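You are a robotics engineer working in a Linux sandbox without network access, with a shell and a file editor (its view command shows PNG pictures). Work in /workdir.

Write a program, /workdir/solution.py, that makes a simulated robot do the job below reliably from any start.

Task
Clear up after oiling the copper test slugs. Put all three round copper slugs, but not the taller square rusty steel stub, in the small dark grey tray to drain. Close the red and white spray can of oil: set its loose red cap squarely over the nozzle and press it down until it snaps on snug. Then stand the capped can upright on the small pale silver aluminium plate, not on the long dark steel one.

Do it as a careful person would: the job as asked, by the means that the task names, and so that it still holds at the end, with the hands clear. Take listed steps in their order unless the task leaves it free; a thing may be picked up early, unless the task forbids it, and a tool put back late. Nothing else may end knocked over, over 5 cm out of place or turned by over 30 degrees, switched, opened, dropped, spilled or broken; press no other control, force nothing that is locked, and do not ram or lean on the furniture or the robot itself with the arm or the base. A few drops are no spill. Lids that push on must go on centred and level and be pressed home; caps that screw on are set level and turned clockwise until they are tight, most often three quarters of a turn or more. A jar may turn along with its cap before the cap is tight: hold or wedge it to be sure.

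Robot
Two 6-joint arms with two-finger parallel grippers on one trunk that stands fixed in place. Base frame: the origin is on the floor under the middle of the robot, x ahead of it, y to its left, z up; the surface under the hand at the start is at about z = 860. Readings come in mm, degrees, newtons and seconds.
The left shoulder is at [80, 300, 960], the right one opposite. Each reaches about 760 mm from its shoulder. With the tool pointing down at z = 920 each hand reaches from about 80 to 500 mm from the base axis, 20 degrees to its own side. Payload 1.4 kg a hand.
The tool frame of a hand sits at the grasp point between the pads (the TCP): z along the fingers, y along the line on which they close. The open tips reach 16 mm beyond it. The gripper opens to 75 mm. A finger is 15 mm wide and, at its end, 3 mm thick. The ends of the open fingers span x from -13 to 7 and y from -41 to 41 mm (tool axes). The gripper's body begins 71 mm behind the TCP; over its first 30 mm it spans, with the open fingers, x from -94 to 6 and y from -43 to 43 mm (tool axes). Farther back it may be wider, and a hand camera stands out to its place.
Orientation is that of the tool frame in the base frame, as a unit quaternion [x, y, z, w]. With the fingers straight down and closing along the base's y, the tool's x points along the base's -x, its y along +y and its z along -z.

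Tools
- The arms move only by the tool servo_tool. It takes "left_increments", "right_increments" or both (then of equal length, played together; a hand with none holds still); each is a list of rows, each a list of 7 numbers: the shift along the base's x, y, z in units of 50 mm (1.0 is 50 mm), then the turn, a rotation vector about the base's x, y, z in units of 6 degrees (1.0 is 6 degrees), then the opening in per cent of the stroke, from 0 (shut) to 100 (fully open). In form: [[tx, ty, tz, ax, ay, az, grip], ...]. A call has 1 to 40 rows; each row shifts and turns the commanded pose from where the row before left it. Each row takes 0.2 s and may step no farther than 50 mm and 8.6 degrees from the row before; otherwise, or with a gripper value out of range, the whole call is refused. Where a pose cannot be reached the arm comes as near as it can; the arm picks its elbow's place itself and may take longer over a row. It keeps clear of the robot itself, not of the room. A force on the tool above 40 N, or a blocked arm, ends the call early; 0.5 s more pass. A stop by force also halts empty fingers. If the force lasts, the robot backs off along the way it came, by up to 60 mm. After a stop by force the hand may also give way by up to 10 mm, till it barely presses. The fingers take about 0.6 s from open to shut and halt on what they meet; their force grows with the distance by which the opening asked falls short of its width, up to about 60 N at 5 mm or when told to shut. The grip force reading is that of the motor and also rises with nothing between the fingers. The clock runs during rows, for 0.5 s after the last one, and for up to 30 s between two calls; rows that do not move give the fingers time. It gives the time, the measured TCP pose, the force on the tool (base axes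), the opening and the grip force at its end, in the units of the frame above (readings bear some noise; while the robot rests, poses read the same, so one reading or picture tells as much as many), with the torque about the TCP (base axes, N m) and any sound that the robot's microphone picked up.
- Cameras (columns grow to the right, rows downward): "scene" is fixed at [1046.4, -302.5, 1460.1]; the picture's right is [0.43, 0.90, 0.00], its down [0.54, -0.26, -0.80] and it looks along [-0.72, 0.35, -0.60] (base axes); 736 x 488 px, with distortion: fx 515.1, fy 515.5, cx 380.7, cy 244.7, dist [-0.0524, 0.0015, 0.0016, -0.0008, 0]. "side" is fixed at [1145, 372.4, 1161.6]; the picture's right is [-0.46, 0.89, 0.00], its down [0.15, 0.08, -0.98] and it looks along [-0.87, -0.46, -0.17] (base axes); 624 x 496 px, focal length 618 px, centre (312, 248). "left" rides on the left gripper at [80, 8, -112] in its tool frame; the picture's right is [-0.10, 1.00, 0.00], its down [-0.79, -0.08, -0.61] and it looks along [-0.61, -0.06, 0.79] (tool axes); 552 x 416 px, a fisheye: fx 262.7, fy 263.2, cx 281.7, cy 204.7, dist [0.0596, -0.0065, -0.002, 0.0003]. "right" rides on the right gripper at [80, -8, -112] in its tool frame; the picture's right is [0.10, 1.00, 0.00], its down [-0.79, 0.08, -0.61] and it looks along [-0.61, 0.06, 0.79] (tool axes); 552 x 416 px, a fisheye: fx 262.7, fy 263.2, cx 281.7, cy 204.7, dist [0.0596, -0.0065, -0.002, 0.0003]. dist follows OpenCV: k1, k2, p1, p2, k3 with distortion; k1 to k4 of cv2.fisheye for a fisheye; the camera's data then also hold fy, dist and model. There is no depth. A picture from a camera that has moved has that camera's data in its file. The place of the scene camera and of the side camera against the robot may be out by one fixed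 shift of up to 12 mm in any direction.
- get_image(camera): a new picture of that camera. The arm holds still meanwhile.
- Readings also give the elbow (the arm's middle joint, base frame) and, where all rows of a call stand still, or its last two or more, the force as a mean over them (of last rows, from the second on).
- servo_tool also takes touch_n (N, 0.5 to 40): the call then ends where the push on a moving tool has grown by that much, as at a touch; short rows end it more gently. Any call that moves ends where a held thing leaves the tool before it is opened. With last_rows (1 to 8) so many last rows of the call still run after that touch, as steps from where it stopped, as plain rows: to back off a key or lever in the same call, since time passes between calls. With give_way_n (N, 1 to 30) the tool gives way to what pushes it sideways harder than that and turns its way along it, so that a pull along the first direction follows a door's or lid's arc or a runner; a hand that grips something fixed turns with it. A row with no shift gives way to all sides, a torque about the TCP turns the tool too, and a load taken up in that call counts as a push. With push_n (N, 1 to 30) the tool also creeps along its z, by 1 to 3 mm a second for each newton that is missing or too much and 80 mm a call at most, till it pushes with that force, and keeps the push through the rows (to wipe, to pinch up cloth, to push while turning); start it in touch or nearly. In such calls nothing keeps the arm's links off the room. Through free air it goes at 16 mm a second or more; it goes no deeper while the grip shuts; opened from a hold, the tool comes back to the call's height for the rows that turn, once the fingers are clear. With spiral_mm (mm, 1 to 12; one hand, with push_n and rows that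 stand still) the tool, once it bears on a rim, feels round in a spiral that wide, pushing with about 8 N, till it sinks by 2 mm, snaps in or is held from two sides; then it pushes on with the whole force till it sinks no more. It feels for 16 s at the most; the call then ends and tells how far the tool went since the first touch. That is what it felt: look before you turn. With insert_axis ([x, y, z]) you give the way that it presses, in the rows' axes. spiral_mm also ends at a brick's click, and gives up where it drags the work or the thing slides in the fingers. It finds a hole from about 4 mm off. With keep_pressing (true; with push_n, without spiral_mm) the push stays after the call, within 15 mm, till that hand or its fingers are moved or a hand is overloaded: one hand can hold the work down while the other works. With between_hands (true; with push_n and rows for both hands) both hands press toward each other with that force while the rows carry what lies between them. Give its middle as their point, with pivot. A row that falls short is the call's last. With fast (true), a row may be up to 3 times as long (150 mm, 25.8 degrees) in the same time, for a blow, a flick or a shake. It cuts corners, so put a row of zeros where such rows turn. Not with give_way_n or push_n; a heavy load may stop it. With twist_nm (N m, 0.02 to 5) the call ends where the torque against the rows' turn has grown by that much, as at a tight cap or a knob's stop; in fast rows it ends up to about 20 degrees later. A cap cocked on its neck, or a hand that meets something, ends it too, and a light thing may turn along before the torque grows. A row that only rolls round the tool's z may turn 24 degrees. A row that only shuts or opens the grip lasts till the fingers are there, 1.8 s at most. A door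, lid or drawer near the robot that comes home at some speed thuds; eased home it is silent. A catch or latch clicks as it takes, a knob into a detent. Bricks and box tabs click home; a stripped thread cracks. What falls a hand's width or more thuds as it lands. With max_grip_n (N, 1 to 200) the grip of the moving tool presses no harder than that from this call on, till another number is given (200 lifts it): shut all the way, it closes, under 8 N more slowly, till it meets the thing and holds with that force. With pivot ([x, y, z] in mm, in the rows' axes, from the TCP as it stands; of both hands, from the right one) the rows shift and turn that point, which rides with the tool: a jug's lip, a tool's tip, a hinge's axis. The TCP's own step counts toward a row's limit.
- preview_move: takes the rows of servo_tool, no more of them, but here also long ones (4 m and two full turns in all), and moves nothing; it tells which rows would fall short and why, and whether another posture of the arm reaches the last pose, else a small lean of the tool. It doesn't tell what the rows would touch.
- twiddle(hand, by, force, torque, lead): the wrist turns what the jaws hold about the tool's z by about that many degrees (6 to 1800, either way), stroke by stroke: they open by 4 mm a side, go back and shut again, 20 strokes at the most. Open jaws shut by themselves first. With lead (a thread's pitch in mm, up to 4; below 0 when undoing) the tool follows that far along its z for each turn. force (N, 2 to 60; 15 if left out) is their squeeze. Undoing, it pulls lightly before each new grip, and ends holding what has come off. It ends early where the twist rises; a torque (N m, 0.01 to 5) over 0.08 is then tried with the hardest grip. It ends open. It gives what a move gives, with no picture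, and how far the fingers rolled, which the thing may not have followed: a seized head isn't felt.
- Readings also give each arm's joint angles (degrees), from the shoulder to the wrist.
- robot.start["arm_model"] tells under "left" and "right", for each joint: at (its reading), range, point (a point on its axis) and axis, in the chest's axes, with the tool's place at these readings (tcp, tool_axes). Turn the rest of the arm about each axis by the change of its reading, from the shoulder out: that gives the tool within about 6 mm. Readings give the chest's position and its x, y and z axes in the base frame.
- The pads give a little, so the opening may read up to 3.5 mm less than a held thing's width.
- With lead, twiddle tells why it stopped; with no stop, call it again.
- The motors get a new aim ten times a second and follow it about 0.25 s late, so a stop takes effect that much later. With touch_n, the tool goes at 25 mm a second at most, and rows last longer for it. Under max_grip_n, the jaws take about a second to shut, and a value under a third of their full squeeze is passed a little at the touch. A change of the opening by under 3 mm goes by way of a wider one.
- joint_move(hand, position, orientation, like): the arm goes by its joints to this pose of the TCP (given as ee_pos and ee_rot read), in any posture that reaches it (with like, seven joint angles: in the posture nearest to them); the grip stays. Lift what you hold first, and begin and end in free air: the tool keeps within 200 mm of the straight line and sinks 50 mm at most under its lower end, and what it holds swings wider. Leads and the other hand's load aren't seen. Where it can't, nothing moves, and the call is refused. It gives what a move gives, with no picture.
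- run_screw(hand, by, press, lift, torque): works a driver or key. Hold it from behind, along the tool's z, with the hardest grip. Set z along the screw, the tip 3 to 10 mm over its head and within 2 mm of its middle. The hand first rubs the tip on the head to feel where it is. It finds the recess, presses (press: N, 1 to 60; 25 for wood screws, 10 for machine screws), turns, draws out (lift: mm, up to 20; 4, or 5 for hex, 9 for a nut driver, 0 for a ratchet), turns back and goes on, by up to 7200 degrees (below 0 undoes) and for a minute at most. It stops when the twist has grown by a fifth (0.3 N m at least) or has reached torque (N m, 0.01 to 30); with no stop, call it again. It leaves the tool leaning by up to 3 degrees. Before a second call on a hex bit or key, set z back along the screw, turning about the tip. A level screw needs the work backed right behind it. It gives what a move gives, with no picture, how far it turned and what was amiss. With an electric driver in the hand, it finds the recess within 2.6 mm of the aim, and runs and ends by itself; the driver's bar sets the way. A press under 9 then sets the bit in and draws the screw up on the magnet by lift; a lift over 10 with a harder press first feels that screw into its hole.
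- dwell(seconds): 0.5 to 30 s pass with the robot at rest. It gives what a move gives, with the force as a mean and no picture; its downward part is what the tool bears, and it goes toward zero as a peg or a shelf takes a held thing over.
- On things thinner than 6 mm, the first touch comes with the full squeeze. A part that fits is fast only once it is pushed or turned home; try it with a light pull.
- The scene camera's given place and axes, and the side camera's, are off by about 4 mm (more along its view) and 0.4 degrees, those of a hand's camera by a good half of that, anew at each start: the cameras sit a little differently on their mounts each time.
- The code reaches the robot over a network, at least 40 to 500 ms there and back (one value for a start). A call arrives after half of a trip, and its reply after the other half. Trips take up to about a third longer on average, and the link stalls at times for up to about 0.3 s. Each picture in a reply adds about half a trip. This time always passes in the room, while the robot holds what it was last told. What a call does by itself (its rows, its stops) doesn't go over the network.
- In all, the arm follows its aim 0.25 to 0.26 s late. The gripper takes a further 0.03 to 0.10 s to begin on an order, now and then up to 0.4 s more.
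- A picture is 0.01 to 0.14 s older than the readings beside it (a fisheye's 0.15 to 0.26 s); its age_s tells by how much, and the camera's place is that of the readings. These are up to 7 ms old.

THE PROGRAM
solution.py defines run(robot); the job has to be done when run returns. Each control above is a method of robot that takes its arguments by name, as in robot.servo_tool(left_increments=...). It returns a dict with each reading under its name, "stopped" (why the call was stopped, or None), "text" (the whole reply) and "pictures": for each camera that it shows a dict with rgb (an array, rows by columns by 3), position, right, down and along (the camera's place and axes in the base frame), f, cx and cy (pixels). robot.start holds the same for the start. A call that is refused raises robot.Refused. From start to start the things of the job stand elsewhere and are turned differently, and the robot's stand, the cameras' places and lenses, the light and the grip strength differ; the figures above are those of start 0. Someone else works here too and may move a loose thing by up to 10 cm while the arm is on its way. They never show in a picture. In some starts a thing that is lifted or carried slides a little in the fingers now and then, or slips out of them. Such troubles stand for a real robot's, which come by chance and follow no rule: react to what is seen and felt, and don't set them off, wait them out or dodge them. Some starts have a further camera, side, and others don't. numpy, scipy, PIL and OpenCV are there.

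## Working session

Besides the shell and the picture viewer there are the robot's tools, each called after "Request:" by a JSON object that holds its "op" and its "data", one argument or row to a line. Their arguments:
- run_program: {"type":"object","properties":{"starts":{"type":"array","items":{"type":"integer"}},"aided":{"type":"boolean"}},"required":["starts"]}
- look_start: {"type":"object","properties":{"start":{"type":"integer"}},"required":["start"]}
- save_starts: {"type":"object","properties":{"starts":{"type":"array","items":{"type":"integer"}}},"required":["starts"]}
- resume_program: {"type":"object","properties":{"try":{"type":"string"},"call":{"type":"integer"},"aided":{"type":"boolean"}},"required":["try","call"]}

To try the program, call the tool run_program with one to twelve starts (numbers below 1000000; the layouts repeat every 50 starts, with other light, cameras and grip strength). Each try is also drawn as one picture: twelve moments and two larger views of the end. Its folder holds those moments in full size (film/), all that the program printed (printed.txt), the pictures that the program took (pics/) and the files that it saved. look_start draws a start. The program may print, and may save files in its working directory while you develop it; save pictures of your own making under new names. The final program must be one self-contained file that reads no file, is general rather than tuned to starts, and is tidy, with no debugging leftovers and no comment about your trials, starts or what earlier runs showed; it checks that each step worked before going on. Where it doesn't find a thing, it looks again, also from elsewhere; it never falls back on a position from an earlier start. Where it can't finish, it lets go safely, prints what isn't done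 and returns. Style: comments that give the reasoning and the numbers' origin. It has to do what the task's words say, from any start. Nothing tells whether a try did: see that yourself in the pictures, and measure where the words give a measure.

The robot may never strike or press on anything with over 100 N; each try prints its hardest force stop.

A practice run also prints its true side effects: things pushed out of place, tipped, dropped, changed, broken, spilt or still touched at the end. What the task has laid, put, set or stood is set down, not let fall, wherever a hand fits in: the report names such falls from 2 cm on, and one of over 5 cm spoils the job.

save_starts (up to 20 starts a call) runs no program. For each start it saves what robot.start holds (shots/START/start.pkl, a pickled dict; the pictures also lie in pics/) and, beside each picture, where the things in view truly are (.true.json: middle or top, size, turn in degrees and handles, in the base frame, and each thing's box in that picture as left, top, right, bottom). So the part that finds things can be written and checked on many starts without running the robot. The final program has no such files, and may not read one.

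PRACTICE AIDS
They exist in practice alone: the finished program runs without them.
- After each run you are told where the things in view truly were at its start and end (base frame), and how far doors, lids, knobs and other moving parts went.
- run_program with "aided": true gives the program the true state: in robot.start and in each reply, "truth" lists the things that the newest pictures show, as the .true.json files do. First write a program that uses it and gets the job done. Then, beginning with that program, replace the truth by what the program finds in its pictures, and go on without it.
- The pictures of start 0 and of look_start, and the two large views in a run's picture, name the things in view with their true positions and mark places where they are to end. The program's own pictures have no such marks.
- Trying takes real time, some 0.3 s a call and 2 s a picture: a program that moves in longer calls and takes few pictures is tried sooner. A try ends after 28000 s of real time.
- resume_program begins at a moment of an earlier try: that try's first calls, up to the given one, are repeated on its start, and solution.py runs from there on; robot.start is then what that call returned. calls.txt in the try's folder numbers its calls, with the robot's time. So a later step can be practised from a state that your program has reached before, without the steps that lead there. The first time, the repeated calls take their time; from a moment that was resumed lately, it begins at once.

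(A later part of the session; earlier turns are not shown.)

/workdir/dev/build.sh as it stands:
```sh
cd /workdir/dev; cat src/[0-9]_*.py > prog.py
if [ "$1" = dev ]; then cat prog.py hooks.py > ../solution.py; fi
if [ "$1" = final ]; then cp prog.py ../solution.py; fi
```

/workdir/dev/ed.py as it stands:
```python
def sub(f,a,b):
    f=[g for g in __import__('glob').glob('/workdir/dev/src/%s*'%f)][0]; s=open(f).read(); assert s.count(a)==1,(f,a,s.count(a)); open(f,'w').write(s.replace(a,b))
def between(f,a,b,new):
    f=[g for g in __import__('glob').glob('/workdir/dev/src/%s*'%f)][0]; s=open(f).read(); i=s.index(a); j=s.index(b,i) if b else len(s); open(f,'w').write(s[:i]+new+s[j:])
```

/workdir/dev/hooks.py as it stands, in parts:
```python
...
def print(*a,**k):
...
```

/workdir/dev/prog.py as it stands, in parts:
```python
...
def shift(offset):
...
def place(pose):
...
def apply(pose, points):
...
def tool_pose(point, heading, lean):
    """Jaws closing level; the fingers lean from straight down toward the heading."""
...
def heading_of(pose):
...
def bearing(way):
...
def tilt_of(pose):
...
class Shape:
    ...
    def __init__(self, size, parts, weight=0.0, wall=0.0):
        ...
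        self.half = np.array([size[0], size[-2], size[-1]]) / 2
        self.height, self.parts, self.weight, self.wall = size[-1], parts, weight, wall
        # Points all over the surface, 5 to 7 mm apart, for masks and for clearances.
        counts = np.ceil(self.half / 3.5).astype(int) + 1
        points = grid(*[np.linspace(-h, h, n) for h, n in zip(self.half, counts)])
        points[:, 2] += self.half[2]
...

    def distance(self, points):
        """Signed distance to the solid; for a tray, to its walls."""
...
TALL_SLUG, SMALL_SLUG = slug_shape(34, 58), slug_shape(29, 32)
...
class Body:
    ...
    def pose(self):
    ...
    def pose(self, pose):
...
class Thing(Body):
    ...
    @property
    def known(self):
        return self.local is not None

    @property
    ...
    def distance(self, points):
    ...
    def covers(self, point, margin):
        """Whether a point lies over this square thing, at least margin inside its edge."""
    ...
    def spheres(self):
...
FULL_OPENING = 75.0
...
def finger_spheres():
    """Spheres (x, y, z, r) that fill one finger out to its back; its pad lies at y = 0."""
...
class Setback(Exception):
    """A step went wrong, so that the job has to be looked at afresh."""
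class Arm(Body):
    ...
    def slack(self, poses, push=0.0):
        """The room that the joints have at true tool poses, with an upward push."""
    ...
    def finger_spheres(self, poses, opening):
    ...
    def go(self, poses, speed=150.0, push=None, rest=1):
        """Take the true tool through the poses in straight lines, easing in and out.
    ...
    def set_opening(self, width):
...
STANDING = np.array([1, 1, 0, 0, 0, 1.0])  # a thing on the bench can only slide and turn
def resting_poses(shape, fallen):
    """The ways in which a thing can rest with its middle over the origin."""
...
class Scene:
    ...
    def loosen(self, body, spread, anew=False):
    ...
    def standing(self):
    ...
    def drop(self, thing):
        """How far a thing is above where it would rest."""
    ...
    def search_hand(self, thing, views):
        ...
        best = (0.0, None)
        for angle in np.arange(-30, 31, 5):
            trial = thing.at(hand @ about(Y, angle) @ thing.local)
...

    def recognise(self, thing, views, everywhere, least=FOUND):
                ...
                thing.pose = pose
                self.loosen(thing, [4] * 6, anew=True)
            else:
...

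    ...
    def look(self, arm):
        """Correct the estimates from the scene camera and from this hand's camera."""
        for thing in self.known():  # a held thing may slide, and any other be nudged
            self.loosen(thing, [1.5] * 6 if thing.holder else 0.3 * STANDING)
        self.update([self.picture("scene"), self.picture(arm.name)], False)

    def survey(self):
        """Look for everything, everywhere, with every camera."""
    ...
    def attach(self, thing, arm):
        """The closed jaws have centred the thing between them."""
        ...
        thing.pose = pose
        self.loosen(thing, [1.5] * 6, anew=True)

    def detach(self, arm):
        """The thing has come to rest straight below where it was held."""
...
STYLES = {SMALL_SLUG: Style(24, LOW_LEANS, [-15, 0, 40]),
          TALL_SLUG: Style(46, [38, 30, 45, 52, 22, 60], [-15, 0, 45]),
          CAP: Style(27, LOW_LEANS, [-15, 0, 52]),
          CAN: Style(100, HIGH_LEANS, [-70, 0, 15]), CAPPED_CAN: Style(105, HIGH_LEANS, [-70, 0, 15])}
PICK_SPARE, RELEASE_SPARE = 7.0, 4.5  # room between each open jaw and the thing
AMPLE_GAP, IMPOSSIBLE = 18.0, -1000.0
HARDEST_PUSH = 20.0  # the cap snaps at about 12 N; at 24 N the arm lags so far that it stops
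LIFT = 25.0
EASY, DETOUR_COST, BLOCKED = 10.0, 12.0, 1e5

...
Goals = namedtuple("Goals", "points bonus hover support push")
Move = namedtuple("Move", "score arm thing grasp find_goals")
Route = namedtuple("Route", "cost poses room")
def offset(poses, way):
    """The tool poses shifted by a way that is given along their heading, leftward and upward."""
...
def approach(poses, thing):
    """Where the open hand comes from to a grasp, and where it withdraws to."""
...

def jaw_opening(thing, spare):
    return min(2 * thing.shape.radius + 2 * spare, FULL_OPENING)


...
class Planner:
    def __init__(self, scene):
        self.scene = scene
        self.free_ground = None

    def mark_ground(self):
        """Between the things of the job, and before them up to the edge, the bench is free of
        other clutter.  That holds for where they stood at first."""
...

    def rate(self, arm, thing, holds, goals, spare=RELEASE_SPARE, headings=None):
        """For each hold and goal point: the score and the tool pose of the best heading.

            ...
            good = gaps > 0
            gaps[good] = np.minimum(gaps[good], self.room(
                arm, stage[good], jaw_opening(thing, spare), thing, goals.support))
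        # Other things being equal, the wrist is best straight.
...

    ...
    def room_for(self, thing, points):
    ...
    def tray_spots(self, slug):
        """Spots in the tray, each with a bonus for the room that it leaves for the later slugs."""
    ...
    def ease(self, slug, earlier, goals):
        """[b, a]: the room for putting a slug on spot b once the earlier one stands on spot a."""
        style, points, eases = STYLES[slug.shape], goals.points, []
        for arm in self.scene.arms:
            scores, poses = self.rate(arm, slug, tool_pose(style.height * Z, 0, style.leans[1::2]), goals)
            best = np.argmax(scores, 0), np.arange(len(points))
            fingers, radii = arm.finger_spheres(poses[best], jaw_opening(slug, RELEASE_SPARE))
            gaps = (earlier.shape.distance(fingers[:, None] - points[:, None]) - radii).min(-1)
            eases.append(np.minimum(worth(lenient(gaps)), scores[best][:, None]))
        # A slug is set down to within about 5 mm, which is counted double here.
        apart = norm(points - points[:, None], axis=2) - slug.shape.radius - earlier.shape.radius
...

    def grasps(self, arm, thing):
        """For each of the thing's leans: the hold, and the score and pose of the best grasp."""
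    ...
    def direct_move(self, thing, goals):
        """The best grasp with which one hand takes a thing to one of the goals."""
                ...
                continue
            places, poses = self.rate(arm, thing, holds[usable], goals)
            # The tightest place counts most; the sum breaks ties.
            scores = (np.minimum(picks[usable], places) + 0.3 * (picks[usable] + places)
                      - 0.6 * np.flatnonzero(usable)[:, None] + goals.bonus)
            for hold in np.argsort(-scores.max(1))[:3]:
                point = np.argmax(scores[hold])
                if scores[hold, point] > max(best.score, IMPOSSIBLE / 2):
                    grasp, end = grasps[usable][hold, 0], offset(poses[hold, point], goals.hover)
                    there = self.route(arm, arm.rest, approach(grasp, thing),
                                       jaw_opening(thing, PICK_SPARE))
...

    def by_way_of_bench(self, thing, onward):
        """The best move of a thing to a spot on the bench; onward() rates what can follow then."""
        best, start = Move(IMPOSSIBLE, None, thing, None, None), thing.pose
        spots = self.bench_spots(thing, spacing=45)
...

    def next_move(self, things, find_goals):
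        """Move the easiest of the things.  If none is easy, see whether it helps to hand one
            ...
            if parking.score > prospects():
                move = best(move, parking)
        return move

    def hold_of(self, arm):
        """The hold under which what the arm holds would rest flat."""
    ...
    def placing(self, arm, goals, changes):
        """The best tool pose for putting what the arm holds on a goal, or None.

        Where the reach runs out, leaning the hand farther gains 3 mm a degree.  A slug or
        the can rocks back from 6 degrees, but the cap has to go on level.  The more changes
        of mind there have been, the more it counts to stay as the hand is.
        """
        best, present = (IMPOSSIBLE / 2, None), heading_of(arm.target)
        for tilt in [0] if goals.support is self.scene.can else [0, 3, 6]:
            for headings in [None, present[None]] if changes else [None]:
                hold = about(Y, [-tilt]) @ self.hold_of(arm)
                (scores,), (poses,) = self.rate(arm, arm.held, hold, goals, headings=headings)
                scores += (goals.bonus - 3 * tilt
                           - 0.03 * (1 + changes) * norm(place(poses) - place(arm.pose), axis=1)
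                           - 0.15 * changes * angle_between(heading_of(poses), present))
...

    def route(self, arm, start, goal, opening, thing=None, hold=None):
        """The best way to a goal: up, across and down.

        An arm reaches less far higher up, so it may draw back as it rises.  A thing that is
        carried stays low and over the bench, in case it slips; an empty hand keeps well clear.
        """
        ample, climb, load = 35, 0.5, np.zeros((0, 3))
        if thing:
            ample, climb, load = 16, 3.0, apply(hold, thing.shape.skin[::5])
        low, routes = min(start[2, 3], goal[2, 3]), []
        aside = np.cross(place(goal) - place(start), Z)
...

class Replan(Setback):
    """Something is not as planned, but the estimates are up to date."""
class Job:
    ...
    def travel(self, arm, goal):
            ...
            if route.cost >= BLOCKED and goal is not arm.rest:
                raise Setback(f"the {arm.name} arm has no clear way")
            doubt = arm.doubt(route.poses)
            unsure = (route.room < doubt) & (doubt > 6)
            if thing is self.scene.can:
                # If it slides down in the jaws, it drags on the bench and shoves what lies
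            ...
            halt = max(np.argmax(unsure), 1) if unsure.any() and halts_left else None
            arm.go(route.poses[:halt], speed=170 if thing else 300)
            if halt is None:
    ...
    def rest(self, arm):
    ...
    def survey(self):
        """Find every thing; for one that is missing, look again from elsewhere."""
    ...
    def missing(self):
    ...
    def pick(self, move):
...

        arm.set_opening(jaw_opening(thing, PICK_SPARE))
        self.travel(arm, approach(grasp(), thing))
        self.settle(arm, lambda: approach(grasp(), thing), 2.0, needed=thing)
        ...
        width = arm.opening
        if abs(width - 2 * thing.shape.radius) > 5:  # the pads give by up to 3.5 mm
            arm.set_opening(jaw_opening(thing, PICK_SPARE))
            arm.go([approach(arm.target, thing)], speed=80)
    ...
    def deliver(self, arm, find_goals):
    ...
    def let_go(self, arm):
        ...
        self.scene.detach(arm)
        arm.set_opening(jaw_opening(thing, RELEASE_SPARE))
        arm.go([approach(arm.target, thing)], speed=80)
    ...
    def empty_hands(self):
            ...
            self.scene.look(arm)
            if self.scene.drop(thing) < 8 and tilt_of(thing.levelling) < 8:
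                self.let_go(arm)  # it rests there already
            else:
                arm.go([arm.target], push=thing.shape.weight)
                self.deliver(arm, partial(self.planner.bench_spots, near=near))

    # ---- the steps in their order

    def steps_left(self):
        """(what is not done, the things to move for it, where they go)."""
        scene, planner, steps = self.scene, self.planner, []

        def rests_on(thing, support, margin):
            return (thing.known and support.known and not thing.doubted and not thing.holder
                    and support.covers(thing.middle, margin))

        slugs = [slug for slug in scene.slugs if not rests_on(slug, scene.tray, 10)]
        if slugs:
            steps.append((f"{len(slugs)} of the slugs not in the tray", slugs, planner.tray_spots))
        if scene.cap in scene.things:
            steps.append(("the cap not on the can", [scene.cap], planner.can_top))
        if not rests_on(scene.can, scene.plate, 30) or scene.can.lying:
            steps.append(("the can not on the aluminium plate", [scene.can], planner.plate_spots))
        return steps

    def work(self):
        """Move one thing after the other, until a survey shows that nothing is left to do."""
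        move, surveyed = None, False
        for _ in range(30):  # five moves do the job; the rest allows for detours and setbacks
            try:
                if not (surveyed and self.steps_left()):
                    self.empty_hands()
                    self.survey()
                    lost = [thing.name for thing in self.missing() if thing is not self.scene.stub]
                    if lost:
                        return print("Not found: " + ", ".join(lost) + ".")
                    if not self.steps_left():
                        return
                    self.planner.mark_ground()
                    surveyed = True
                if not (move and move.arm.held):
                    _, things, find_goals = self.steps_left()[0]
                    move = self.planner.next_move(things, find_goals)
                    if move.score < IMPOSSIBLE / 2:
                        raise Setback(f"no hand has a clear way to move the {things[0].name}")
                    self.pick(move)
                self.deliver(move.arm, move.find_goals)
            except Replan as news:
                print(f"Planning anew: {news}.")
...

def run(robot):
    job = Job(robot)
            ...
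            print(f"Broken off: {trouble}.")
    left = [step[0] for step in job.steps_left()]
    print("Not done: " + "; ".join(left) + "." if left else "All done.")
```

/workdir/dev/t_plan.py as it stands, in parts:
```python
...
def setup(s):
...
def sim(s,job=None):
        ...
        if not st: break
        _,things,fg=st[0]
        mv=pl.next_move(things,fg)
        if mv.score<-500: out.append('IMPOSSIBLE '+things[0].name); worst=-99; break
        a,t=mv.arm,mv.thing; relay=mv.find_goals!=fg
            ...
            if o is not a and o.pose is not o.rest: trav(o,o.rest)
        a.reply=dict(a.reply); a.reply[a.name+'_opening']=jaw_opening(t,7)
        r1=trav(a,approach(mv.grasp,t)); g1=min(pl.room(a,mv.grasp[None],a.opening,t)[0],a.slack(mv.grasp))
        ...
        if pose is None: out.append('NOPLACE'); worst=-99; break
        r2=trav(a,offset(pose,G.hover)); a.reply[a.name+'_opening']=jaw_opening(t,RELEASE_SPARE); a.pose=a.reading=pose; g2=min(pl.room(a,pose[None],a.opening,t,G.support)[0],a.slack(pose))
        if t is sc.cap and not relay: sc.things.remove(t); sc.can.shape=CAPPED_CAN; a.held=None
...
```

```bash
cd /workdir/dev; export OMP_NUM_THREADS=1 OPENBLAS_NUM_THREADS=1; cat > /tmp/e19.py <<'E'
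from ed import *
# --- held small slug: no turning
sub('4','''    def known(self):
        return [thing for thing in self.things if thing.known]
''','''    def loosen_held(self, thing, spread, anew=False):
        self.loosen(thing, np.repeat([spread, spread if thing.shape.shows_tilt else 0.3], 3), anew)

    def known(self):
        return [thing for thing in self.things if thing.known]
''')
sub('4','for angle in np.arange(-30, 31, 5):','for angle in np.arange(-30, 31, 5) if thing.shape.shows_tilt else [0]:')
sub('4','self.loosen(thing, [4] * 6, anew=True)','self.loosen_held(thing, 4, anew=True)')
sub('4','self.loosen(thing, [1.5] * 6, anew=True)','self.loosen_held(thing, 1.5, anew=True)')
sub('4','''        for thing in self.known():  # a held thing may slide, and any other be nudged
            self.loosen(thing, [1.5] * 6 if thing.holder else 0.3 * STANDING)
''','''        for thing in self.standing():  # it may have been nudged
            self.loosen(thing, 0.3 * STANDING)
        if arm.held:  # it may have slid
            self.loosen_held(arm.held, 1.5)
''')
sub('1','''        self.height, self.parts, self.weight, self.wall = size[-1], parts, weight, wall
''','''        self.height, self.parts, self.weight, self.wall = size[-1], parts, weight, wall
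        # The outline of a small slug in the jaws fits tilts of 15 degrees as well as none.
        self.shows_tilt = self.height > 40
''')
# --- planner
sub('5','''        self.free_ground = None

    def mark''','''        self.free_ground = None
        self.failed = []  # moves that came to nothing

    def mark''')
sub('5','''            places, poses = self.rate(arm, thing, holds[usable], goals)
            # The tightest place counts most; the sum breaks ties.
            scores = (np.minimum(picks[usable], places) + 0.3 * (picks[usable] + places)
                      - 0.6 * np.flatnonzero(usable)[:, None] + goals.bonus)
''','''            places, poses = self.rate(arm, thing, holds[usable], goals)
            # A lean that has failed gives way to another.
            costs = 0.6 * np.arange(len(holds)) + 4 * sum(
                np.isclose(tilt_of(holds), tilt_of(move.grasp))
                for move in self.failed if move.arm is arm and move.thing is thing)
            # The tightest place counts most; the sum breaks ties.
            scores = (np.minimum(picks[usable], places) + 0.3 * (picks[usable] + places)
                      - costs[usable, None] + goals.bonus)
''')
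between('5','    def next_move','    def hold_of','''    def prospects(self, things, find_goals):
        """How well the easiest of the things can be moved, if none of them is barred.

        Handing one over by way of the bench is no easier than its best pick and its best placing.
        """
        scores, barred = [], 0
        for thing in things:
            goals, pick, put = find_goals(thing), IMPOSSIBLE, IMPOSSIBLE
            for arm in self.scene.arms:
                holds, picks, _ = self.grasps(arm, thing)
                puts = self.rate(arm, thing, holds[1::2], goals)[0] + goals.bonus
                pick, put = picks.max(initial=pick), puts.max(initial=put)
            scores += [self.direct_move(thing, goals).score, min(pick, put) - DETOUR_COST]
            barred += pick < 0
        return max(scores) - 20 * barred

    def next_move(self, things, find_goals):
        """Move the easiest of the things.  If none is easy, see whether it helps to hand one
        over to the other arm by way of the bench, or to stand the can elsewhere first."""
        def best(*moves):
            return max(moves, key=lambda move: move.score - 4 * (move.thing.shape is TALL_SLUG))

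        goals = {thing: find_goals(thing) for thing in things}
        move = best(*(self.direct_move(thing, goals[thing]) for thing in things))
        move = move._replace(find_goals=find_goals)
        for thing in things:
            if move.score < EASY:
                move = best(move, self.by_way_of_bench(
                    thing, lambda: self.direct_move(thing, goals[thing]).score))
        if move.score < 0 and self.scene.can not in things:
            prospects = partial(self.prospects, things, find_goals)
            parking = self.by_way_of_bench(self.scene.can, prospects)
            if parking.score > prospects():
                move = best(move, parking)
        return move

''')
sub('5','''        Where the reach runs out, leaning the hand farther gains 3 mm a degree.  A slug or
        the can rocks back from 6 degrees, but the cap has to go on level.  The more changes
        of mind there have been, the more it counts to stay as the hand is.
        """
        best, present = (IMPOSSIBLE / 2, None), heading_of(arm.target)
        for tilt in [0] if goals.support is self.scene.can else [0, 3, 6]:
            for''','''        Where the reach runs out, leaning the hand farther gains 3 mm a degree; where its camera
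        would touch the bench, leaning it less gains 2 mm.  A slug or the can rocks back from
        such a tilt, but the cap has to go on level.  The more changes of mind there have been,
        the more it counts to stay as the hand is.
        """
        best, present = (IMPOSSIBLE / 2, None), heading_of(arm.target)
        for tilt in [0] if goals.support is self.scene.can else [0, 3, 6, -4, -8, 10]:
            if tilt not in (0, 3, 6) and best[1] is not None:
                break
            for''')
sub('5','scores += (goals.bonus - 3 * tilt\n','scores += (goals.bonus - 3 * abs(tilt)\n')
sub('5','''    def route(self, arm, start, goal, opening, thing=None, hold=None):
        """The best way to a goal: up, across and down.

        An arm reaches less far higher up, so it may draw back as it rises.  A thing that is
        carried stays low and over the bench, in case it slips; an empty hand keeps well clear.
        """
        ample, climb, load = 35, 0.5, np.zeros((0, 3))
        if thing:
            ample, climb, load = 16, 3.0, apply(hold, thing.shape.skin[::5])
''','''    def route(self, arm, start, goal, opening, thing=None, hold=None):
        """The best way to a goal: up, across and down.

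        An arm reaches less far higher up, so it may draw back as it rises.  A thing that is
        carried stays low and over the bench, in case it slips; an empty hand keeps well clear.
        """
        ample, climb, load = 35, 0.5, np.zeros((0, 3))
        if thing:
            ample, climb, load = CARRY_ROOM, 3.0, apply(hold, thing.shape.skin[::5])
''')
sub('5','LIFT = 25.0\n','LIFT, CARRY_ROOM = 25.0, 16.0\n')
open('/workdir/dev/src/5_planner.py','a').write('''
    def lowered(self, arm, route):
        """The way of a held thing, made to rise no sooner than it has to.  A slug that slips
        from the height of the tray's wall topples and rolls away; from low down it stays."""
        thing, heights = arm.held, route.poses[:, 2, 3]
        trials = np.repeat(route.poses[None], 8, 0)
        trials[..., 2, 3] = np.linspace(heights, min(heights[0], heights[-1]), 8)
        room = partial(self.room, arm, opening=arm.opening, own=thing,
                       load=apply(thing.local, thing.shape.skin[::5]))
        gaps = np.minimum(room(trials), arm.slack(trials))
        clear = np.cumprod(gaps >= np.minimum(gaps[0], CARRY_ROOM), 0).sum(0)
        needed = trials[clear - 1, np.arange(len(heights)), 2, 3]
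        needed[[0, -1]] = heights[[0, -1]]
        # The arm cuts corners, so it climbs gently and is up 12 mm early.
        way = np.r_[0, np.cumsum(norm(np.diff(place(route.poses)[:, :2], axis=0), axis=1))]
        ramps = needed - 0.8 * np.maximum(np.abs(way - way[:, None]) - 12, 0)
        poses = shift(np.outer(np.minimum(ramps.max(1) - heights, 0), Z)) @ route.poses
        return route._replace(poses=poses, room=room(poses))
''')
# --- job
sub('6','''                raise Setback(f"the {arm.name} arm has no clear way")
''','''                raise Setback(f"the {arm.name} arm has no clear way")
            if thing:
                route = self.planner.lowered(arm, route)
''')
sub('6','speed=170 if thing else 300','speed=140 if thing else 300')
sub('6','''            if self.scene.drop(thing) < 8 and tilt_of(thing.levelling) < 8:
                self.let_go(arm)  # it rests there already
            else:
                arm.go([arm.target], push=thing.shape.weight)
                self.deliver(arm, partial(self.planner.bench_spots, near=near))
''','''            find_goals = partial(self.planner.bench_spots, near=near)
            if self.scene.drop(thing) < 8 and tilt_of(thing.levelling) < 8:
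                self.let_go(arm)  # it rests there already
            elif self.planner.placing(arm, find_goals(thing), 0) is None:
                self.lower(arm)
            else:
                arm.go([arm.target], push=thing.shape.weight)
                self.deliver(arm, find_goals)

    def lower(self, arm):
        """Where no way leads to a free spot, the thing goes straight down."""
        arm.go([shift(-self.scene.drop(arm.held) * Z) @ arm.target], speed=40)
        self.let_go(arm)
''')
between('6','    def steps_left','def run(robot)','''    def steps_left(self):
        scene, planner = self.scene, self.planner

        def rests_on(thing, support, margin):
            return (thing.known and support.known and not thing.doubted and not thing.holder
                    and support.covers(thing.middle, margin))

        steps = []
        slugs = [slug for slug in scene.slugs if not rests_on(slug, scene.tray, 10)]
        if slugs:
            steps.append(Step(f"{len(slugs)} of the slugs not in the tray",
                              slugs, scene.tray, planner.tray_spots))
        if scene.cap in scene.things:
            steps.append(Step("the cap not on the can", [scene.cap], scene.can, planner.can_top))
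        if not rests_on(scene.can, scene.plate, 30) or scene.can.lying:
            steps.append(Step("the can not on the aluminium plate",
                              [scene.can], scene.plate, planner.plate_spots))
        return steps

    def next_step(self):
        """The first step left, or None.  A slug that can't be found doesn't hold up the rest."""
        for step in self.steps_left():
            found = [thing for thing in step.things if thing not in self.missing()]
            if found and step.support not in self.missing():
                return step._replace(things=found)
            if step.support is not self.scene.tray:
                return None

    def work(self):
        """Move one thing after the other, until a survey shows that nothing more can be done."""
        move, surveyed = None, False
        for _ in range(30):  # five moves do the job; the rest allows for detours and setbacks
            try:
                if move is None:
                    if not surveyed or self.missing() or not self.next_step():
                        self.empty_hands()
                        self.survey()
                        surveyed = True
                    step = self.next_step()
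                    if step is None:
                        return
                    self.planner.mark_ground()
                    move = self.planner.next_move(step.things, step.find_goals)
                    if move is None:
                        raise Setback(f"no hand has a clear way to move the {step.things[0].name}")
                    self.pick(move)
                self.deliver(move.arm, move.find_goals)
                move = None
            except Setback as trouble:
                print(f"Planning anew: {trouble}.")
                surveyed = isinstance(trouble, Replan)
                if move and not (surveyed and move.arm.held):
                    self.planner.failed.append(move)
                    move = None

    def withdraw(self):
        with suppress(Setback):
            self.empty_hands()
        for arm in self.arms:
            if arm.held:
                self.lower(arm)
            self.rest(arm)


''')
sub('5','''                move = best(move, parking)
        return move
''','''                move = best(move, parking)
        return move if move.score > IMPOSSIBLE / 2 else None
''')
sub('6','''class Replan(Setback):''','''Step = namedtuple("Step", "undone things support find_goals")


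class Replan(Setback):''')
sub('6','''-55)]


Step''','''-55)]
Step''')
sub('6','''    left = [step[0] for step in job.steps_left()]
''','''    for thing in job.missing():
        print(f"The {thing.name} was not found.")
    left = [step.undone for step in job.steps_left()]
''')
E
python /tmp/e19.py; sed -i "s/_wrap(Planner,'next_move',lambda m,\*a:\(.*\) if m.arm else 'NONE')/_wrap(Planner,'next_move',lambda m,*a:\1 if m else 'NONE')/" hooks.py; grep next_move hooks.py; sh build.sh; sed -n '/def work/,/def withdraw/p' prog.py
```

```text
_wrap(Planner,'next_move',lambda m,*a:'%s %s score %.0f lean %.0f head %.0f relay %s'%(m.thing.name,m.arm.name,m.score,180-tilt_of(m.grasp),heading_of(m.grasp),getattr(m.find_goals,'keywords','')) if m else 'NONE')
    def work(self):
        """Move one thing after the other, until a survey shows that nothing is left to do."""
        move, surveyed = None, False
        for _ in range(30):  # five moves do the job; the rest allows for detours and setbacks
            try:
                if not (surveyed and self.steps_left()):
                    self.empty_hands()
                    self.survey()
                    lost = [thing.name for thing in self.missing() if thing is not self.scene.stub]
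                    if lost:
                        return print("Not found: " + ", ".join(lost) + ".")
                    if not self.steps_left():
                        return
                    self.planner.mark_ground()
                    surveyed = True
                if not (move and move.arm.held):
                    _, things, find_goals = self.steps_left()[0]
                    move = self.planner.next_move(things, find_goals)
                    if move.score < IMPOSSIBLE / 2:
                        raise Setback(f"no hand has a clear way to move the {things[0].name}")
                    self.pick(move)
                self.deliver(move.arm, move.find_goals)
            except Replan as news:
                print(f"Planning anew: {news}.")
            except Setback as setback:
                print(f"Setback: {setback}.")
                surveyed = False

    def withdraw(self):Traceback (most recent call last):
  File "/tmp/e19.py", line 1, in <module>
    from ed import *
ModuleNotFoundError: No module named 'ed'
```

```bash
cd /workdir/dev; export OMP_NUM_THREADS=1 OPENBLAS_NUM_THREADS=1; cat >> /tmp/e19.py <<'E'
sub('6','move, surveyed = None, False','move, missed = None, None  # what the last survey missed, as long as it holds good')
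sub('6','if not surveyed or self.missing() or not self.next_step():','if missed != self.missing() or not self.next_step():')
sub('6','                        surveyed = True\n','                        missed = self.missing()\n')
sub('6','''                surveyed = isinstance(trouble, Replan)
                if move and not (surveyed and move.arm.held):
''','''                if not isinstance(trouble, Replan):
                    missed = None
                if move and (missed is None or not move.arm.held):
''')
E
PYTHONPATH=. python /tmp/e19.py; sh build.sh; sed -i 's/_,things,fg=st\[0\]/things,fg=st[0].things,st[0].find_goals/; s/if mv.score<-500/if mv is None/' t_plan.py; time python t_fake.py "[4,16,30,39]"
```

```text
(4, [], 199, '279s robot', 111, '60s', '')
(16, [], 150, '203s robot', 85, '33s', '')
(30, [], 177, '250s robot', 101, '90s', '')
(39, [], 125, '176s robot', 71, '12s', '')
real	2m3.352s
user	3m12.657s
sys	0m1.115s
```

```bash
cd /workdir/dev; export OMP_NUM_THREADS=1 OPENBLAS_NUM_THREADS=1; cat > t_low2.py <<'E'
from t_plan import *
np.set_printoptions(precision=0,suppress=True,linewidth=220)
for s in (17,39,0):
    job=setup(s); sc=job.scene; pl=job.planner
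    for things,fg in ((sc.slugs,pl.tray_spots),([sc.cap],pl.can_top),([sc.can],pl.plate_spots)):
        mv=pl.next_move(things,fg); a,t=mv.arm,mv.thing; p0=t.pose
        a.reply=dict(a.reply); a.pose=a.reading=mv.grasp; a.reply[a.name+'_opening']=2*t.shape.radius; sc.attach(t,a); a.pose=a.reading=a.aim=shift(25*Z)@a.pose
        G=mv.find_goals(t); pose=pl.placing(a,G,0); r=pl.route(a,a.pose,offset(pose,G.hover),a.opening,t,t.local); t0=time.time(); l=pl.lowered(a,r)
        print(s,t.name,'%.2fs'%(time.time()-t0)); print('  way ',np.r_[0,np.cumsum(norm(np.diff(place(r.poses)[:,:2],axis=0),axis=1))])
        for x in (r,l): print('  foot',(x.poses@t.local)[:,2,3]-860); print('  room',x.room)
        sc.detach(a); t.pose=p0; a.pose=a.reading=a.aim=a.rest
E
python t_low2.py; time python t_plan.py "[4,16,30,39,13,11]" 50
```

```text
17 tall slug 0.00s
  way  [  0.   0.   0.  13.  27.  40.  53.  67.  80.  93. 107. 107.]
  foot [25. 35. 45. 46. 48. 49. 51. 52. 54. 56. 57. 57.]
  room [45. 45. 45. 40. 31. 22. 17. 17. 19. 21. 25. 25.]
  foot [25. 25. 25. 29. 39. 49. 51. 52. 54. 56. 57. 57.]
  room [45. 45. 45. 35. 26. 22. 17. 17. 19. 21. 25. 25.]
17 cap 0.01s
  way  [  0.   0.   0.   0.   0.   0.   0.   0.   0.   0.   0.   0.  15.  29.  44.  59.  73.  88. 102. 117. 132. 146. 161. 176. 190. 205. 220. 234. 234.]
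  foot [ 25.  40.  54.  69.  83.  98. 112. 127. 141. 156. 170. 185. 185. 185. 185. 185. 185. 185. 185. 185. 185. 185. 185. 185. 185. 185. 185. 185. 176.]
  room [44. 44. 45. 45. 45. 45. 45. 45. 45. 45. 45. 45. 45. 45. 45. 45. 45. 45. 45. 45. 45. 33. 25. 23. 23. 23. 23. 23. 14.]
  foot [ 25.  40.  54.  66.  66.  66.  66.  66.  66.  66.  66.  66.  78.  89. 101. 113. 124. 136. 148. 159. 171. 183. 185. 185. 185. 185. 185. 185. 176.]
  room [44. 44. 45. 45. 45. 45. 45. 45. 45. 45. 45. 45. 39. 38. 44. 45. 45. 45. 45. 45. 40. 32. 25. 23. 23. 23. 23. 23. 14.]
17 can 0.02s
  way  [  0.   8.  16.  30.  44.  59.  73.  87. 101. 116. 130. 144. 158. 172. 187. 201. 215. 229. 244. 252. 260.]
  foot [25. 35. 45. 45. 45. 45. 45. 45. 45. 45. 45. 45. 45. 45. 45. 45. 45. 45. 45. 35. 25.]
  room [26. 36. 45. 41. 36. 30. 25. 21. 23. 18. 19. 25. 32. 41. 41. 41. 41. 41. 41. 31. 21.]
  foot [25. 25. 25. 25. 25. 25. 35. 38. 40. 42. 42. 40. 29. 25. 25. 25. 25. 25. 25. 25. 25.]
  room [26. 33. 40. 34. 28. 22. 20. 18. 19. 17. 17. 24. 29. 21. 21. 21. 21. 21. 21. 21. 21.]
39 second small slug 0.01s
  way  [  0.   4.   8.  22.  37.  51.  65.  79.  94. 108. 122. 136. 151. 165. 179. 179.]
  foot [25. 35. 45. 46. 47. 48. 49. 50. 51. 52. 53. 54. 55. 56. 57. 57.]
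  room [17. 18. 20. 23. 27. 31. 22. 16. 16. 17. 18. 21. 29. 38. 45. 45.]
  foot [25. 25. 25. 25. 25. 37. 48. 50. 51. 52. 53. 51. 48. 55. 57. 57.]
  room [17. 18. 18. 22. 27. 31. 22. 16. 16. 17. 18. 19. 25. 37. 45. 45.]
39 cap 0.02s
  way  [  0.   5.  11.  16.  21.  27.  32.  37.  43.  48.  53.  59.  64.  79.  93. 108. 122. 137. 152. 166. 181. 195. 210. 225. 239. 254. 268. 283. 297. 312. 327. 341. 356. 370. 385. 400. 414. 418.]
  foot [ 25.  38.  52.  65.  78.  92. 105. 118. 132. 145. 158. 172. 185. 185. 185. 185. 185. 185. 185. 185. 185. 185. 185. 185. 185. 185. 185. 185. 185. 185. 185. 185. 185. 185. 185. 185. 185. 176.]
  room [44. 45. 45. 45. 45. 45. 45. 45. 45. 45. 45. 45. 45. 45. 45. 45. 45. 45. 45. 45. 45. 45. 45. 45. 45. 45. 45. 45. 45. 43. 32. 24. 23. 23. 23. 23. 23. 14.]
  foot [ 25.  25.  25.  25.  25.  25.  25.  25.  28.  32.  36.  41.  45.  56.  68.  80.  91.  94.  94.  94.  94.  94.  94. 101. 113. 125. 136. 148. 160. 171. 183. 185. 185. 185. 185. 185. 185. 176.]
  room [44. 44. 44. 45. 45. 45. 45. 45. 45. 45. 45. 45. 45. 45. 45. 38. 38. 36. 36. 36. 36. 36. 36. 43. 45. 45. 45. 45. 45. 38. 30. 24. 23. 23. 23. 23. 23. 14.]
39 can 0.01s
  way  [  0.   0.   0.  15.  29.  44.  59.  73.  88. 103. 117. 132. 147. 161. 176. 176. 176.]
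  foot [25. 35. 45. 45. 45. 45. 45. 45. 45. 45. 45. 45. 45. 45. 45. 35. 25.]
  room [39. 39. 41. 31. 23. 20. 15. 17. 23. 27. 35. 41. 41. 41. 41. 31. 21.]
  foot [25. 25. 25. 25. 37. 43. 45. 45. 43. 34. 25. 25. 25. 25. 25. 25. 25.]
  room [39. 39. 39. 28. 20. 18. 15. 17. 21. 21. 21. 21. 21. 21. 21. 21. 21.]
0 first small slug 0.00s
  way  [ 0.  0.  0. 12. 24. 36. 48. 60. 73. 85. 97. 97.]
  foot [25. 35. 45. 46. 48. 50. 51. 52. 54. 56. 57. 57.]
  room [44. 45. 45. 40. 29. 20. 16. 18. 19. 21. 28. 28.]
  foot [25. 25. 25. 33. 42. 50. 51. 52. 54. 56. 57. 57.]
  room [44. 44. 44. 37. 27. 20. 16. 18. 19. 21. 28. 28.]
0 cap 0.02s
  way  [  0.   0.   0.   0.   0.   0.   0.   0.   0.   0.   0.   0.  15.  30.  45.  59.  74.  89. 104. 119. 134. 148. 163. 178. 193. 208. 223. 238. 252. 267. 282. 297. 312. 327. 341. 356. 371. 386. 401. 416. 416.]
  foot [ 25.  40.  54.  69.  83.  98. 112. 127. 141. 156. 170. 185. 185. 185. 185. 185. 185. 185. 185. 185. 185. 185. 185. 185. 185. 185. 185. 185. 185. 185. 185. 185. 185. 185. 185. 185. 185. 185. 185. 185. 176.]
  room [45. 45. 45. 45. 45. 45. 45. 45. 45. 45. 45. 45. 45. 45. 45. 45. 45. 45. 45. 45. 45. 45. 45. 45. 45. 45. 45. 45. 45. 45. 45. 45. 44. 33. 24. 23. 23. 23. 23. 23. 14.]
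  foot [ 25.  40.  44.  44.  44.  44.  44.  44.  44.  44.  44.  44.  56.  68.  79.  91.  94.  94.  94.  94.  94.  94.  91.  79.  76.  88. 100. 111. 123. 135. 147. 159. 171. 183. 185. 185. 185. 185. 185. 185. 176.]
  room [45. 45. 45. 45. 45. 45. 45. 45. 45. 45. 45. 45. 45. 43. 36. 38. 36. 36. 36. 36. 36. 36. 37. 34. 44. 45. 45. 45. 45. 45. 45. 45. 39. 31. 24. 23. 23. 23. 23. 23. 14.]
0 can 0.01s
  way  [  0.   0.  14.  28.  42.  56.  71.  85.  99. 113. 127. 141. 155. 169. 169.]
  foot [25. 25. 25. 25. 25. 25. 25. 25. 25. 25. 25. 25. 25. 25. 25.]
  room [45. 45. 45. 45. 45. 38. 28. 22. 21. 21. 21. 21. 21. 21. 21.]
  foot [25. 25. 25. 25. 25. 25. 25. 25. 25. 25. 25. 25. 25. 25. 25.]
  room [45. 45. 45. 45. 45. 38. 28. 22. 21. 21. 21. 21. 21. 21. 21.]
4 2 |can~:r70 s-7 g41/41 r31/21^0|tal:r60 s6 g13/15 r21/18^32|fir:r50 s-8 g17/2 r19/15^32|sec~:l45 s-3 g27/29 r19/42^0|sec:r55 s6 g4/5 r20/9^32|cap~:l30 s10 g42/40 r18/45^0|cap:r50 s18 g20/41 r19/14^160|can:r70 s29 g45/45 r19/21^0 64s
16 -0 |tal:l60 s-3 g11/15 r21/17^32|sec:l50 s-16 g7/2 r19/16^32|fir:l55 s1 g2/2 r13/15^32|cap~:l30 s6 g45/40 r-0/43^0|cap:r50 s18 g20/41 r19/14^160|can:r70 s29 g45/45 r19/21^0 31s
30 6 |fir:r50 s7 g17/13 r18/15^32|can~:r70 s1 g42/42 r9/29^0|sec:r50 s10 g7/6 r19/16^32|tal:r60 s23 g13/14 r20/16^32|cap~:l30 s11 g42/45 r18/45^0|cap:r38 s20 g28/45 r18/14^160|can:r70 s29 g45/45 r18/21^0 83s
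39 5 |sec:r38 s32 g17/24 r18/16^32|tal:r38 s29 g45/17 r19/17^32|fir:r55 s6 g5/5 r18/5^32|cap:r45 s19 g33/44 r17/14^160|can:r70 s29 g45/45 r19/21^0 9s
13 4 |sec:r50 s4 g18/12 r19/13^120|fir:r55 s-1 g5/4 r14/9^120|tal~:l52 s8 g14/34 r20/26^0|tal:r60 s16 g14/16 r21/14^100|cap~:l30 s11 g40/45 r18/45^0|cap:r38 s20 g45/45 r18/14^160|can:r70 s29 g45/45 r18/21^0 96s
11 4 |fir:r50 s6 g17/8 r19/18^32|sec:r50 s6 g17/4 r18/16^32|tal:l60 s14 g13/8 r21/19^32|cap~:l30 s10 g44/45 r18/45^0|cap:r38 s20 g28/45 r18/14^160|can:r70 s29 g45/45 r18/21^0 48s
[-0.  2.  4.  4.  5.  6.] 6.5 55.09732254346212
real	2m48.704s
user	5m26.676s
sys	0m1.445s
```

```bash
cd /workdir/dev; export OMP_NUM_THREADS=1 OPENBLAS_NUM_THREADS=1; python - <<'E'
from ed import *
sub('6','''            if thing:
                route = self.planner.lowered(arm, route)''','''            if thing in self.scene.slugs:
                route = self.planner.lowered(arm, route)''')
sub('5','''"""The way of a held thing, made to rise no sooner than it has to.  A slug that slips
        from the height of the tray's wall topples and rolls away; from low down it stays."""''','''"""The way of a slug, made to rise no sooner than it has to: the higher it is when
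        it slips, the farther it rolls."""''')
E
sh build.sh; cat > t_lie.py <<'E'
from t_plan import *
def one(s):
    job=setup(s%40); sc=job.scene; pl=job.planner; rng=np.random.default_rng(s); t=sc.slugs[s//40%2]
    p0=place(t.pose)
    for _ in range(500):
        p=p0+(place(sc.tray.pose)-p0)*rng.uniform(0,.7)+np.r_[rng.normal(0,45,2),0]; p[2]=860
        t.pose=shift(p)@resting_poses(t.shape,True)[rng.integers(1,13)]
        if min(o.distance(t.spheres()[0]).min() for o in sc.things if o is not t)>3 and p[0]>sc.edge+15 and not sc.tray.covers(p,0): break
    t0=time.time(); m=pl.next_move([t],pl.tray_spots); G=pl.tray_spots(t)
    return s,t.name[:3],p[:2].round().tolist(),round(float(bearing(t.pose[:3,2]))),round(pl.room_for(t,p[None])[0]),m and (m.thing.name[:3],m.arm.name[0],round(m.score),m.find_goals!=pl.tray_spots,round(180-tilt_of(m.grasp))),round(G.bonus.max()) if len(G.points) else None,[round(pl.grasps(a,t)[1].max()) for a in sc.arms],round(time.time()-t0)
if __name__=='__main__':
    from multiprocessing import Pool
    R=Pool(2).map(one,eval(sys.argv[1]),1)
    for r in R: print(*r)
    print('none',sum(r[5] is None for r in R),'no pick',sum(max(r[7])<-500 for r in R),'of',len(R))
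E
time python t_lie.py "range(0,80,3)"
```

```text
0 tal [453.0, 131.0] 0 -6 None -6 [-1000, -1000] 4
3 tal [485.0, 106.0] 150 9 ('tal', 'l', -13, True, 30) -5 [4, -1000] 3
6 tal [425.0, -49.0] 150 -4 ('can', 'l', 10, True, 70) -3 [-1000, -1000] 3
9 tal [553.0, 120.0] 15 6 ('tal', 'r', -3, False, 52) -11 [5, 5] 3
12 tal [436.0, 195.0] 30 -6 None -12 [-1000, -1000] 2
15 tal [492.0, 167.0] 0 42 ('tal', 'l', 14, False, 45) -12 [17, -1000] 0
18 tal [593.0, 130.0] 60 16 None -8 [-1000, -1000] 2
21 tal [550.0, 214.0] 150 33 ('tal', 'l', 0, False, 45) -12 [14, -1000] 10
24 tal [551.0, 26.0] 15 23 ('tal', 'l', -16, False, 52) -13 [16, 17] 5
27 tal [615.0, 85.0] 105 23 None -5 [-5, -1000] 10
30 tal [509.0, 110.0] 30 15 ('can', 'l', -12, True, 70) -11 [15, 17] 4
33 tal [513.0, 141.0] 45 18 ('tal', 'l', 5, False, 38) -15 [15, 12] 1
36 tal [594.0, 28.0] 165 11 ('tal', 'l', 6, False, 52) -5 [13, -1000] 1
39 tal [440.0, -34.0] 60 49 ('tal', 'r', 13, False, 45) -5 [-1000, 17] 0
42 fir [459.0, -48.0] 15 5 None 6 [-1000, -1000] 5
45 fir [508.0, -17.0] 120 14 ('fir', 'l', 17, False, 45) 6 [8, -1000] 1
48 fir [489.0, 108.0] 120 13 ('fir', 'l', -12, True, 20) 6 [-3, -1000] 6
51 fir [570.0, -13.0] 30 10 ('fir', 'r', -3, False, 55) -2 [-1000, 2] 17
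54 fir [452.0, 23.0] 150 24 ('fir', 'r', 22, False, 45) 6 [15, 12] 1
57 fir [530.0, 58.0] 30 1 None 5 [-1000, -1000] 4
60 fir [463.0, -82.0] 165 2 ('fir', 'l', 7, False, 38) 6 [-2, -2] 3
63 fir [571.0, -8.0] 90 9 None 6 [-1000, -1000] 6
66 fir [567.0, 1.0] 165 11 ('fir', 'l', 12, False, 50) 6 [4, 2] 1
69 fir [472.0, 64.0] 90 34 ('fir', 'l', 30, False, 30) 6 [15, 16] 1
72 fir [481.0, 151.0] 15 2 None 6 [-1000, -1000] 3
75 fir [525.0, 39.0] 60 17 ('can', 'r', 19, True, 70) 6 [-1000, -1000] 2
78 fir [420.0, -10.0] 150 29 ('fir', 'l', 32, False, 30) 6 [17, 15] 1
none 8 no pick 9 of 27
real	0m51.071s
user	1m36.773s
sys	0m2.998s
```

```bash
cd /workdir/dev; export OMP_NUM_THREADS=1 OPENBLAS_NUM_THREADS=1; python - <<'E'
from ed import *
sub('5','Move = namedtuple("Move", "score arm thing grasp find_goals")','Move = namedtuple("Move", "score thing arm grasp width find_goals", defaults=[None] * 4)')
sub('5','''def jaw_opening(thing, spare):
    return min(2 * thing.shape.radius + 2 * spare, FULL_OPENING)
''','''def jaw_opening(width, spare):
    return min(width + 2 * spare, FULL_OPENING)


def ways_to_take(thing):
    """(width between the jaws, the hand's headings).  A slug that has fallen over is taken by
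    its sides or by its ends; what stands can be taken from any heading."""
    if not thing.lying:
        return [(thing.shape.width, None)]
    along = bearing(thing.pose[:3, 2]) + np.array([0, 180])
    return [(thing.shape.width, along), (thing.shape.height, along + 90)]
''')
sub('1','''        self.height, self.parts, self.weight, self.wall = size[-1], parts, weight, wall
''','''        self.width, self.height = size[-2:]
        self.parts, self.weight, self.wall = parts, weight, wall
''')
sub('5','def rate(self, arm, thing, holds, goals, spare=RELEASE_SPARE, headings=None):','def rate(self, arm, thing, holds, goals, opening, headings=None):')
sub('5','''self.room(
                arm, stage[good], jaw_opening(thing, spare), thing, goals.support))''','''
                                    self.room(arm, stage[good], opening, thing, goals.support))''')
sub('5','np.minimum(gaps[good], \n','np.minimum(gaps[good],\n')
sub('5','''        style, points, eases = STYLES[slug.shape], goals.points, []
        for arm in self.scene.arms:
            scores, poses = self.rate(arm, slug, tool_pose(style.height * Z, 0, style.leans[1::2]), goals)
            best = np.argmax(scores, 0), np.arange(len(points))
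            fingers, radii = arm.finger_spheres(poses[best], jaw_opening(slug, RELEASE_SPARE))
''','''        style, points, eases = STYLES[slug.shape], goals.points, []
        holds = tool_pose(style.height * Z, 0, style.leans[1::2])
        opening = jaw_opening(slug.shape.width, RELEASE_SPARE)
        for arm in self.scene.arms:
            scores, poses = self.rate(arm, slug, holds, goals, opening)
            best = np.argmax(scores, 0), np.arange(len(points))
            fingers, radii = arm.finger_spheres(poses[best], opening)
''')
between('5','    def grasps','    def by_way_of_bench','''    def grasps(self, thing):
        """For each arm and way to take the thing: the arm, the width between the jaws, and for
        each lean the hold and the score and pose of the best grasp."""
        style = STYLES[thing.shape]
        holds = tool_pose((LYING_HEIGHT if thing.lying else style.height) * Z, 0, style.leans)
        here = Goals(thing.middle - thing.rest_height * Z, 0, LIFT * Z, None, 0)
        for arm, (width, headings) in itertools.product(self.scene.arms, ways_to_take(thing)):
            opening = jaw_opening(width, PICK_SPARE)
            yield arm, width, holds, *self.rate(arm, thing, holds, here, opening, headings)

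    def direct_move(self, thing, goals):
        """The best grasp with which one hand takes a thing to one of the goals."""
        best = Move(IMPOSSIBLE, thing)
        for arm, width, holds, picks, grasps in self.grasps(thing):
            usable = picks[:, 0] > IMPOSSIBLE
            if not usable.any() or not len(goals.points):
                continue
            puts, poses = self.rate(arm, thing, holds[usable], goals,
                                    jaw_opening(width, RELEASE_SPARE))
            # A lean that has failed gives way to another.
            costs = 0.6 * np.arange(len(holds)) + 4 * sum(
                np.isclose(tilt_of(holds), tilt_of(move.grasp))
                for move in self.failed if move.arm is arm and move.thing is thing)
            # The tightest place counts most; the sum breaks ties.
            scores = (np.minimum(picks[usable], puts) + 0.3 * (picks[usable] + puts)
                      - costs[usable, None] + goals.bonus)
            for hold in np.argsort(-scores.max(1))[:3]:
                point = np.argmax(scores[hold])
                if scores[hold, point] > max(best.score, IMPOSSIBLE / 2):
                    grasp, end = grasps[usable][hold, 0], offset(poses[hold, point], goals.hover)
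                    there = self.route(arm, arm.rest, approach(grasp, thing),
                                       jaw_opening(width, PICK_SPARE))
                    onward = self.route(arm, shift(LIFT * Z) @ grasp, end, width,
                                        thing, inv(grasp) @ thing.pose)
                    score = scores[hold, point] - there.cost / 200 - onward.cost / 60
                    if score > best.score:
                        best = Move(score, thing, arm, grasp, width)
        return best

''')
sub('5','best, start = Move(IMPOSSIBLE, None, thing, None, None), thing.pose','best, start = Move(IMPOSSIBLE, thing), thing.pose')
sub('5','''            for arm in self.scene.arms:
                holds, picks, _ = self.grasps(arm, thing)
                puts = self.rate(arm, thing, holds[1::2], goals)[0] + goals.bonus
''','''            for arm, width, holds, picks, _ in self.grasps(thing):
                opening = jaw_opening(width, RELEASE_SPARE)
                puts = self.rate(arm, thing, holds[1::2], goals, opening)[0] + goals.bonus
''')
sub('5','''        best, present = (IMPOSSIBLE / 2, None), heading_of(arm.target)
''','''        best, present = (IMPOSSIBLE / 2, None), heading_of(arm.target)
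        opening = jaw_opening(arm.held_width, RELEASE_SPARE)
''')
sub('5','self.rate(arm, arm.held, hold, goals, headings=headings)','self.rate(arm, arm.held, hold, goals, opening, headings)')
sub('5','PICK_SPARE, RELEASE_SPARE = 7.0, 4.5','LYING_HEIGHT = 22.0  # of the TCP, for a slug that has fallen over\nPICK_SPARE, RELEASE_SPARE = 7.0, 4.5')
sub('6','''        arm.set_opening(jaw_opening(thing, PICK_SPARE))
        self.travel''','''        opening = jaw_opening(move.width, PICK_SPARE)
        arm.set_opening(opening)
        self.travel''')
sub('6','''        if abs(width - 2 * thing.shape.radius) > 5:  # the pads give by up to 3.5 mm
            arm.set_opening(jaw_opening(thing, PICK_SPARE))''','''        if abs(width - move.width) > 5:  # the pads give by up to 3.5 mm
            arm.set_opening(opening)''')
sub('6','arm.set_opening(jaw_opening(thing, RELEASE_SPARE))','arm.set_opening(jaw_opening(arm.held_width + 1, RELEASE_SPARE))  # the pads give by 1 mm')
sub('5','opening = jaw_opening(arm.held_width, RELEASE_SPARE)','opening = jaw_opening(arm.held_width + 1, RELEASE_SPARE)')
sub('6','''        """The first step left, or None.  A slug that can't be found doesn't hold up the rest."""
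        for step in self.steps_left():
            found = [thing for thing in step.things if thing not in self.missing()]
            if found and step.support not in self.missing():
                return step._replace(things=found)
''','''        """The first step left, or None.  A slug that can't be found doesn't hold up the rest."""
        def usable(thing):
            return thing not in self.missing() and (thing in self.scene.slugs or not thing.lying)

        for step in self.steps_left():
            things = [thing for thing in step.things if usable(thing)]
            if things and usable(step.support):
                return step._replace(things=things)
''')
E
sh build.sh; sed -i 's/jaw_opening(t,7)/jaw_opening(mv.width,7)/; s/jaw_opening(t,RELEASE_SPARE)/jaw_opening(mv.width,RELEASE_SPARE)/; s/a.pose=mv.grasp; sc.attach(t,a); a.pose=a.reading=shift(25\*Z)@a.pose; a.reply\[a.name+._opening.\]=2\*t.shape.radius/a.pose=mv.grasp; a.reply[a.name+"_opening"]=mv.width-1; sc.attach(t,a); a.pose=a.reading=a.aim=shift(25*Z)@a.pose/' t_plan.py; sed -i 's/\[round(pl.grasps(a,t)\[1\].max()) for a in sc.arms\]/[round(g[3].max()) for g in pl.grasps(t)]/' t_lie.py; time python t_lie.py "range(0,80,3)"
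```

```text
0 tal [453.0, 131.0] 0 -6 ('tal', 'l', 5, False, 30) -6 [-1000, 14, -1000, 12] 7
3 tal [485.0, 106.0] 150 9 ('tal', 'r', -6, True, 38) -5 [4, -6, -1000, 14] 12
6 tal [425.0, -49.0] 150 -4 ('can', 'l', 11, True, 70) -3 [-1000, -1000, -1000, -1000] 5
9 tal [553.0, 120.0] 15 6 ('tal', 'r', -3, False, 52) -11 [5, 15, 5, -1000] 4
12 tal [436.0, 195.0] 30 -6 ('tal', 'l', 13, False, 38) -12 [-1000, 16, -1000, -1000] 0
15 tal [492.0, 167.0] 0 42 ('tal', 'l', 14, False, 45) -12 [17, 14, -1000, -1000] 0
18 tal [593.0, 130.0] 60 16 ('tal', 'l', 1, False, 52) -8 [-1000, 9, -1000, -1000] 3
21 tal [550.0, 214.0] 150 33 ('tal', 'l', 0, False, 45) -12 [14, 10, -1000, -1000] 13
24 tal [551.0, 26.0] 15 23 ('tal', 'l', -16, False, 52) -13 [16, -1000, 17, -1000] 5
27 tal [615.0, 85.0] 105 23 ('tal', 'l', -7, True, 45) -5 [-5, 4, -1000, -1000] 13
30 tal [509.0, 110.0] 30 15 ('can', 'l', -12, True, 70) -11 [15, 5, 17, -1000] 5
33 tal [513.0, 141.0] 45 18 ('tal', 'l', 5, False, 38) -15 [15, 17, 12, -1000] 1
36 tal [594.0, 28.0] 165 11 ('tal', 'l', 6, False, 52) -5 [13, -1000, -1000, -1000] 1
39 tal [440.0, -34.0] 60 49 ('tal', 'r', 13, False, 45) -5 [-1000, 17, 17, 15] 1
42 fir [459.0, -48.0] 15 5 ('fir', 'l', 0, True, 30) 6 [-1000, 5, -1000, 2] 42
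45 fir [508.0, -17.0] 120 14 ('fir', 'l', 17, False, 45) 6 [8, -1000, -1000, 5] 1
48 fir [489.0, 108.0] 120 13 ('fir', 'l', -12, True, 20) 6 [-3, -1000, -1000, -1000] 7
51 fir [570.0, -13.0] 30 10 ('fir', 'r', -3, False, 55) -2 [-1000, 5, 2, -1000] 20
54 fir [452.0, 23.0] 150 24 ('fir', 'r', 29, False, 38) 6 [15, -1000, 12, 17] 1
57 fir [530.0, 58.0] 30 1 None 5 [-1000, -1000, -1000, -1000] 6
60 fir [463.0, -82.0] 165 2 ('fir', 'l', 7, False, 38) 6 [-2, -14, -2, -1000] 4
63 fir [571.0, -8.0] 90 9 None 6 [-1000, -1000, -1000, -1000] 7
66 fir [567.0, 1.0] 165 11 ('fir', 'l', 12, False, 50) 6 [4, -1000, 2, -1000] 1
69 fir [472.0, 64.0] 90 34 ('fir', 'l', 32, False, 30) 6 [15, 17, 16, 16] 1
72 fir [481.0, 151.0] 15 2 ('fir', 'l', -21, True, 20) 6 [-1000, -12, -1000, -1000] 6
75 fir [525.0, 39.0] 60 17 ('fir', 'l', 14, False, 50) 6 [-1000, 7, -1000, -1000] 1
78 fir [420.0, -10.0] 150 29 ('fir', 'l', 32, False, 30) 6 [17, 6, 15, 17] 1
none 2 no pick 3 of 27
real	1m25.431s
user	2m45.206s
sys	0m3.375s
```

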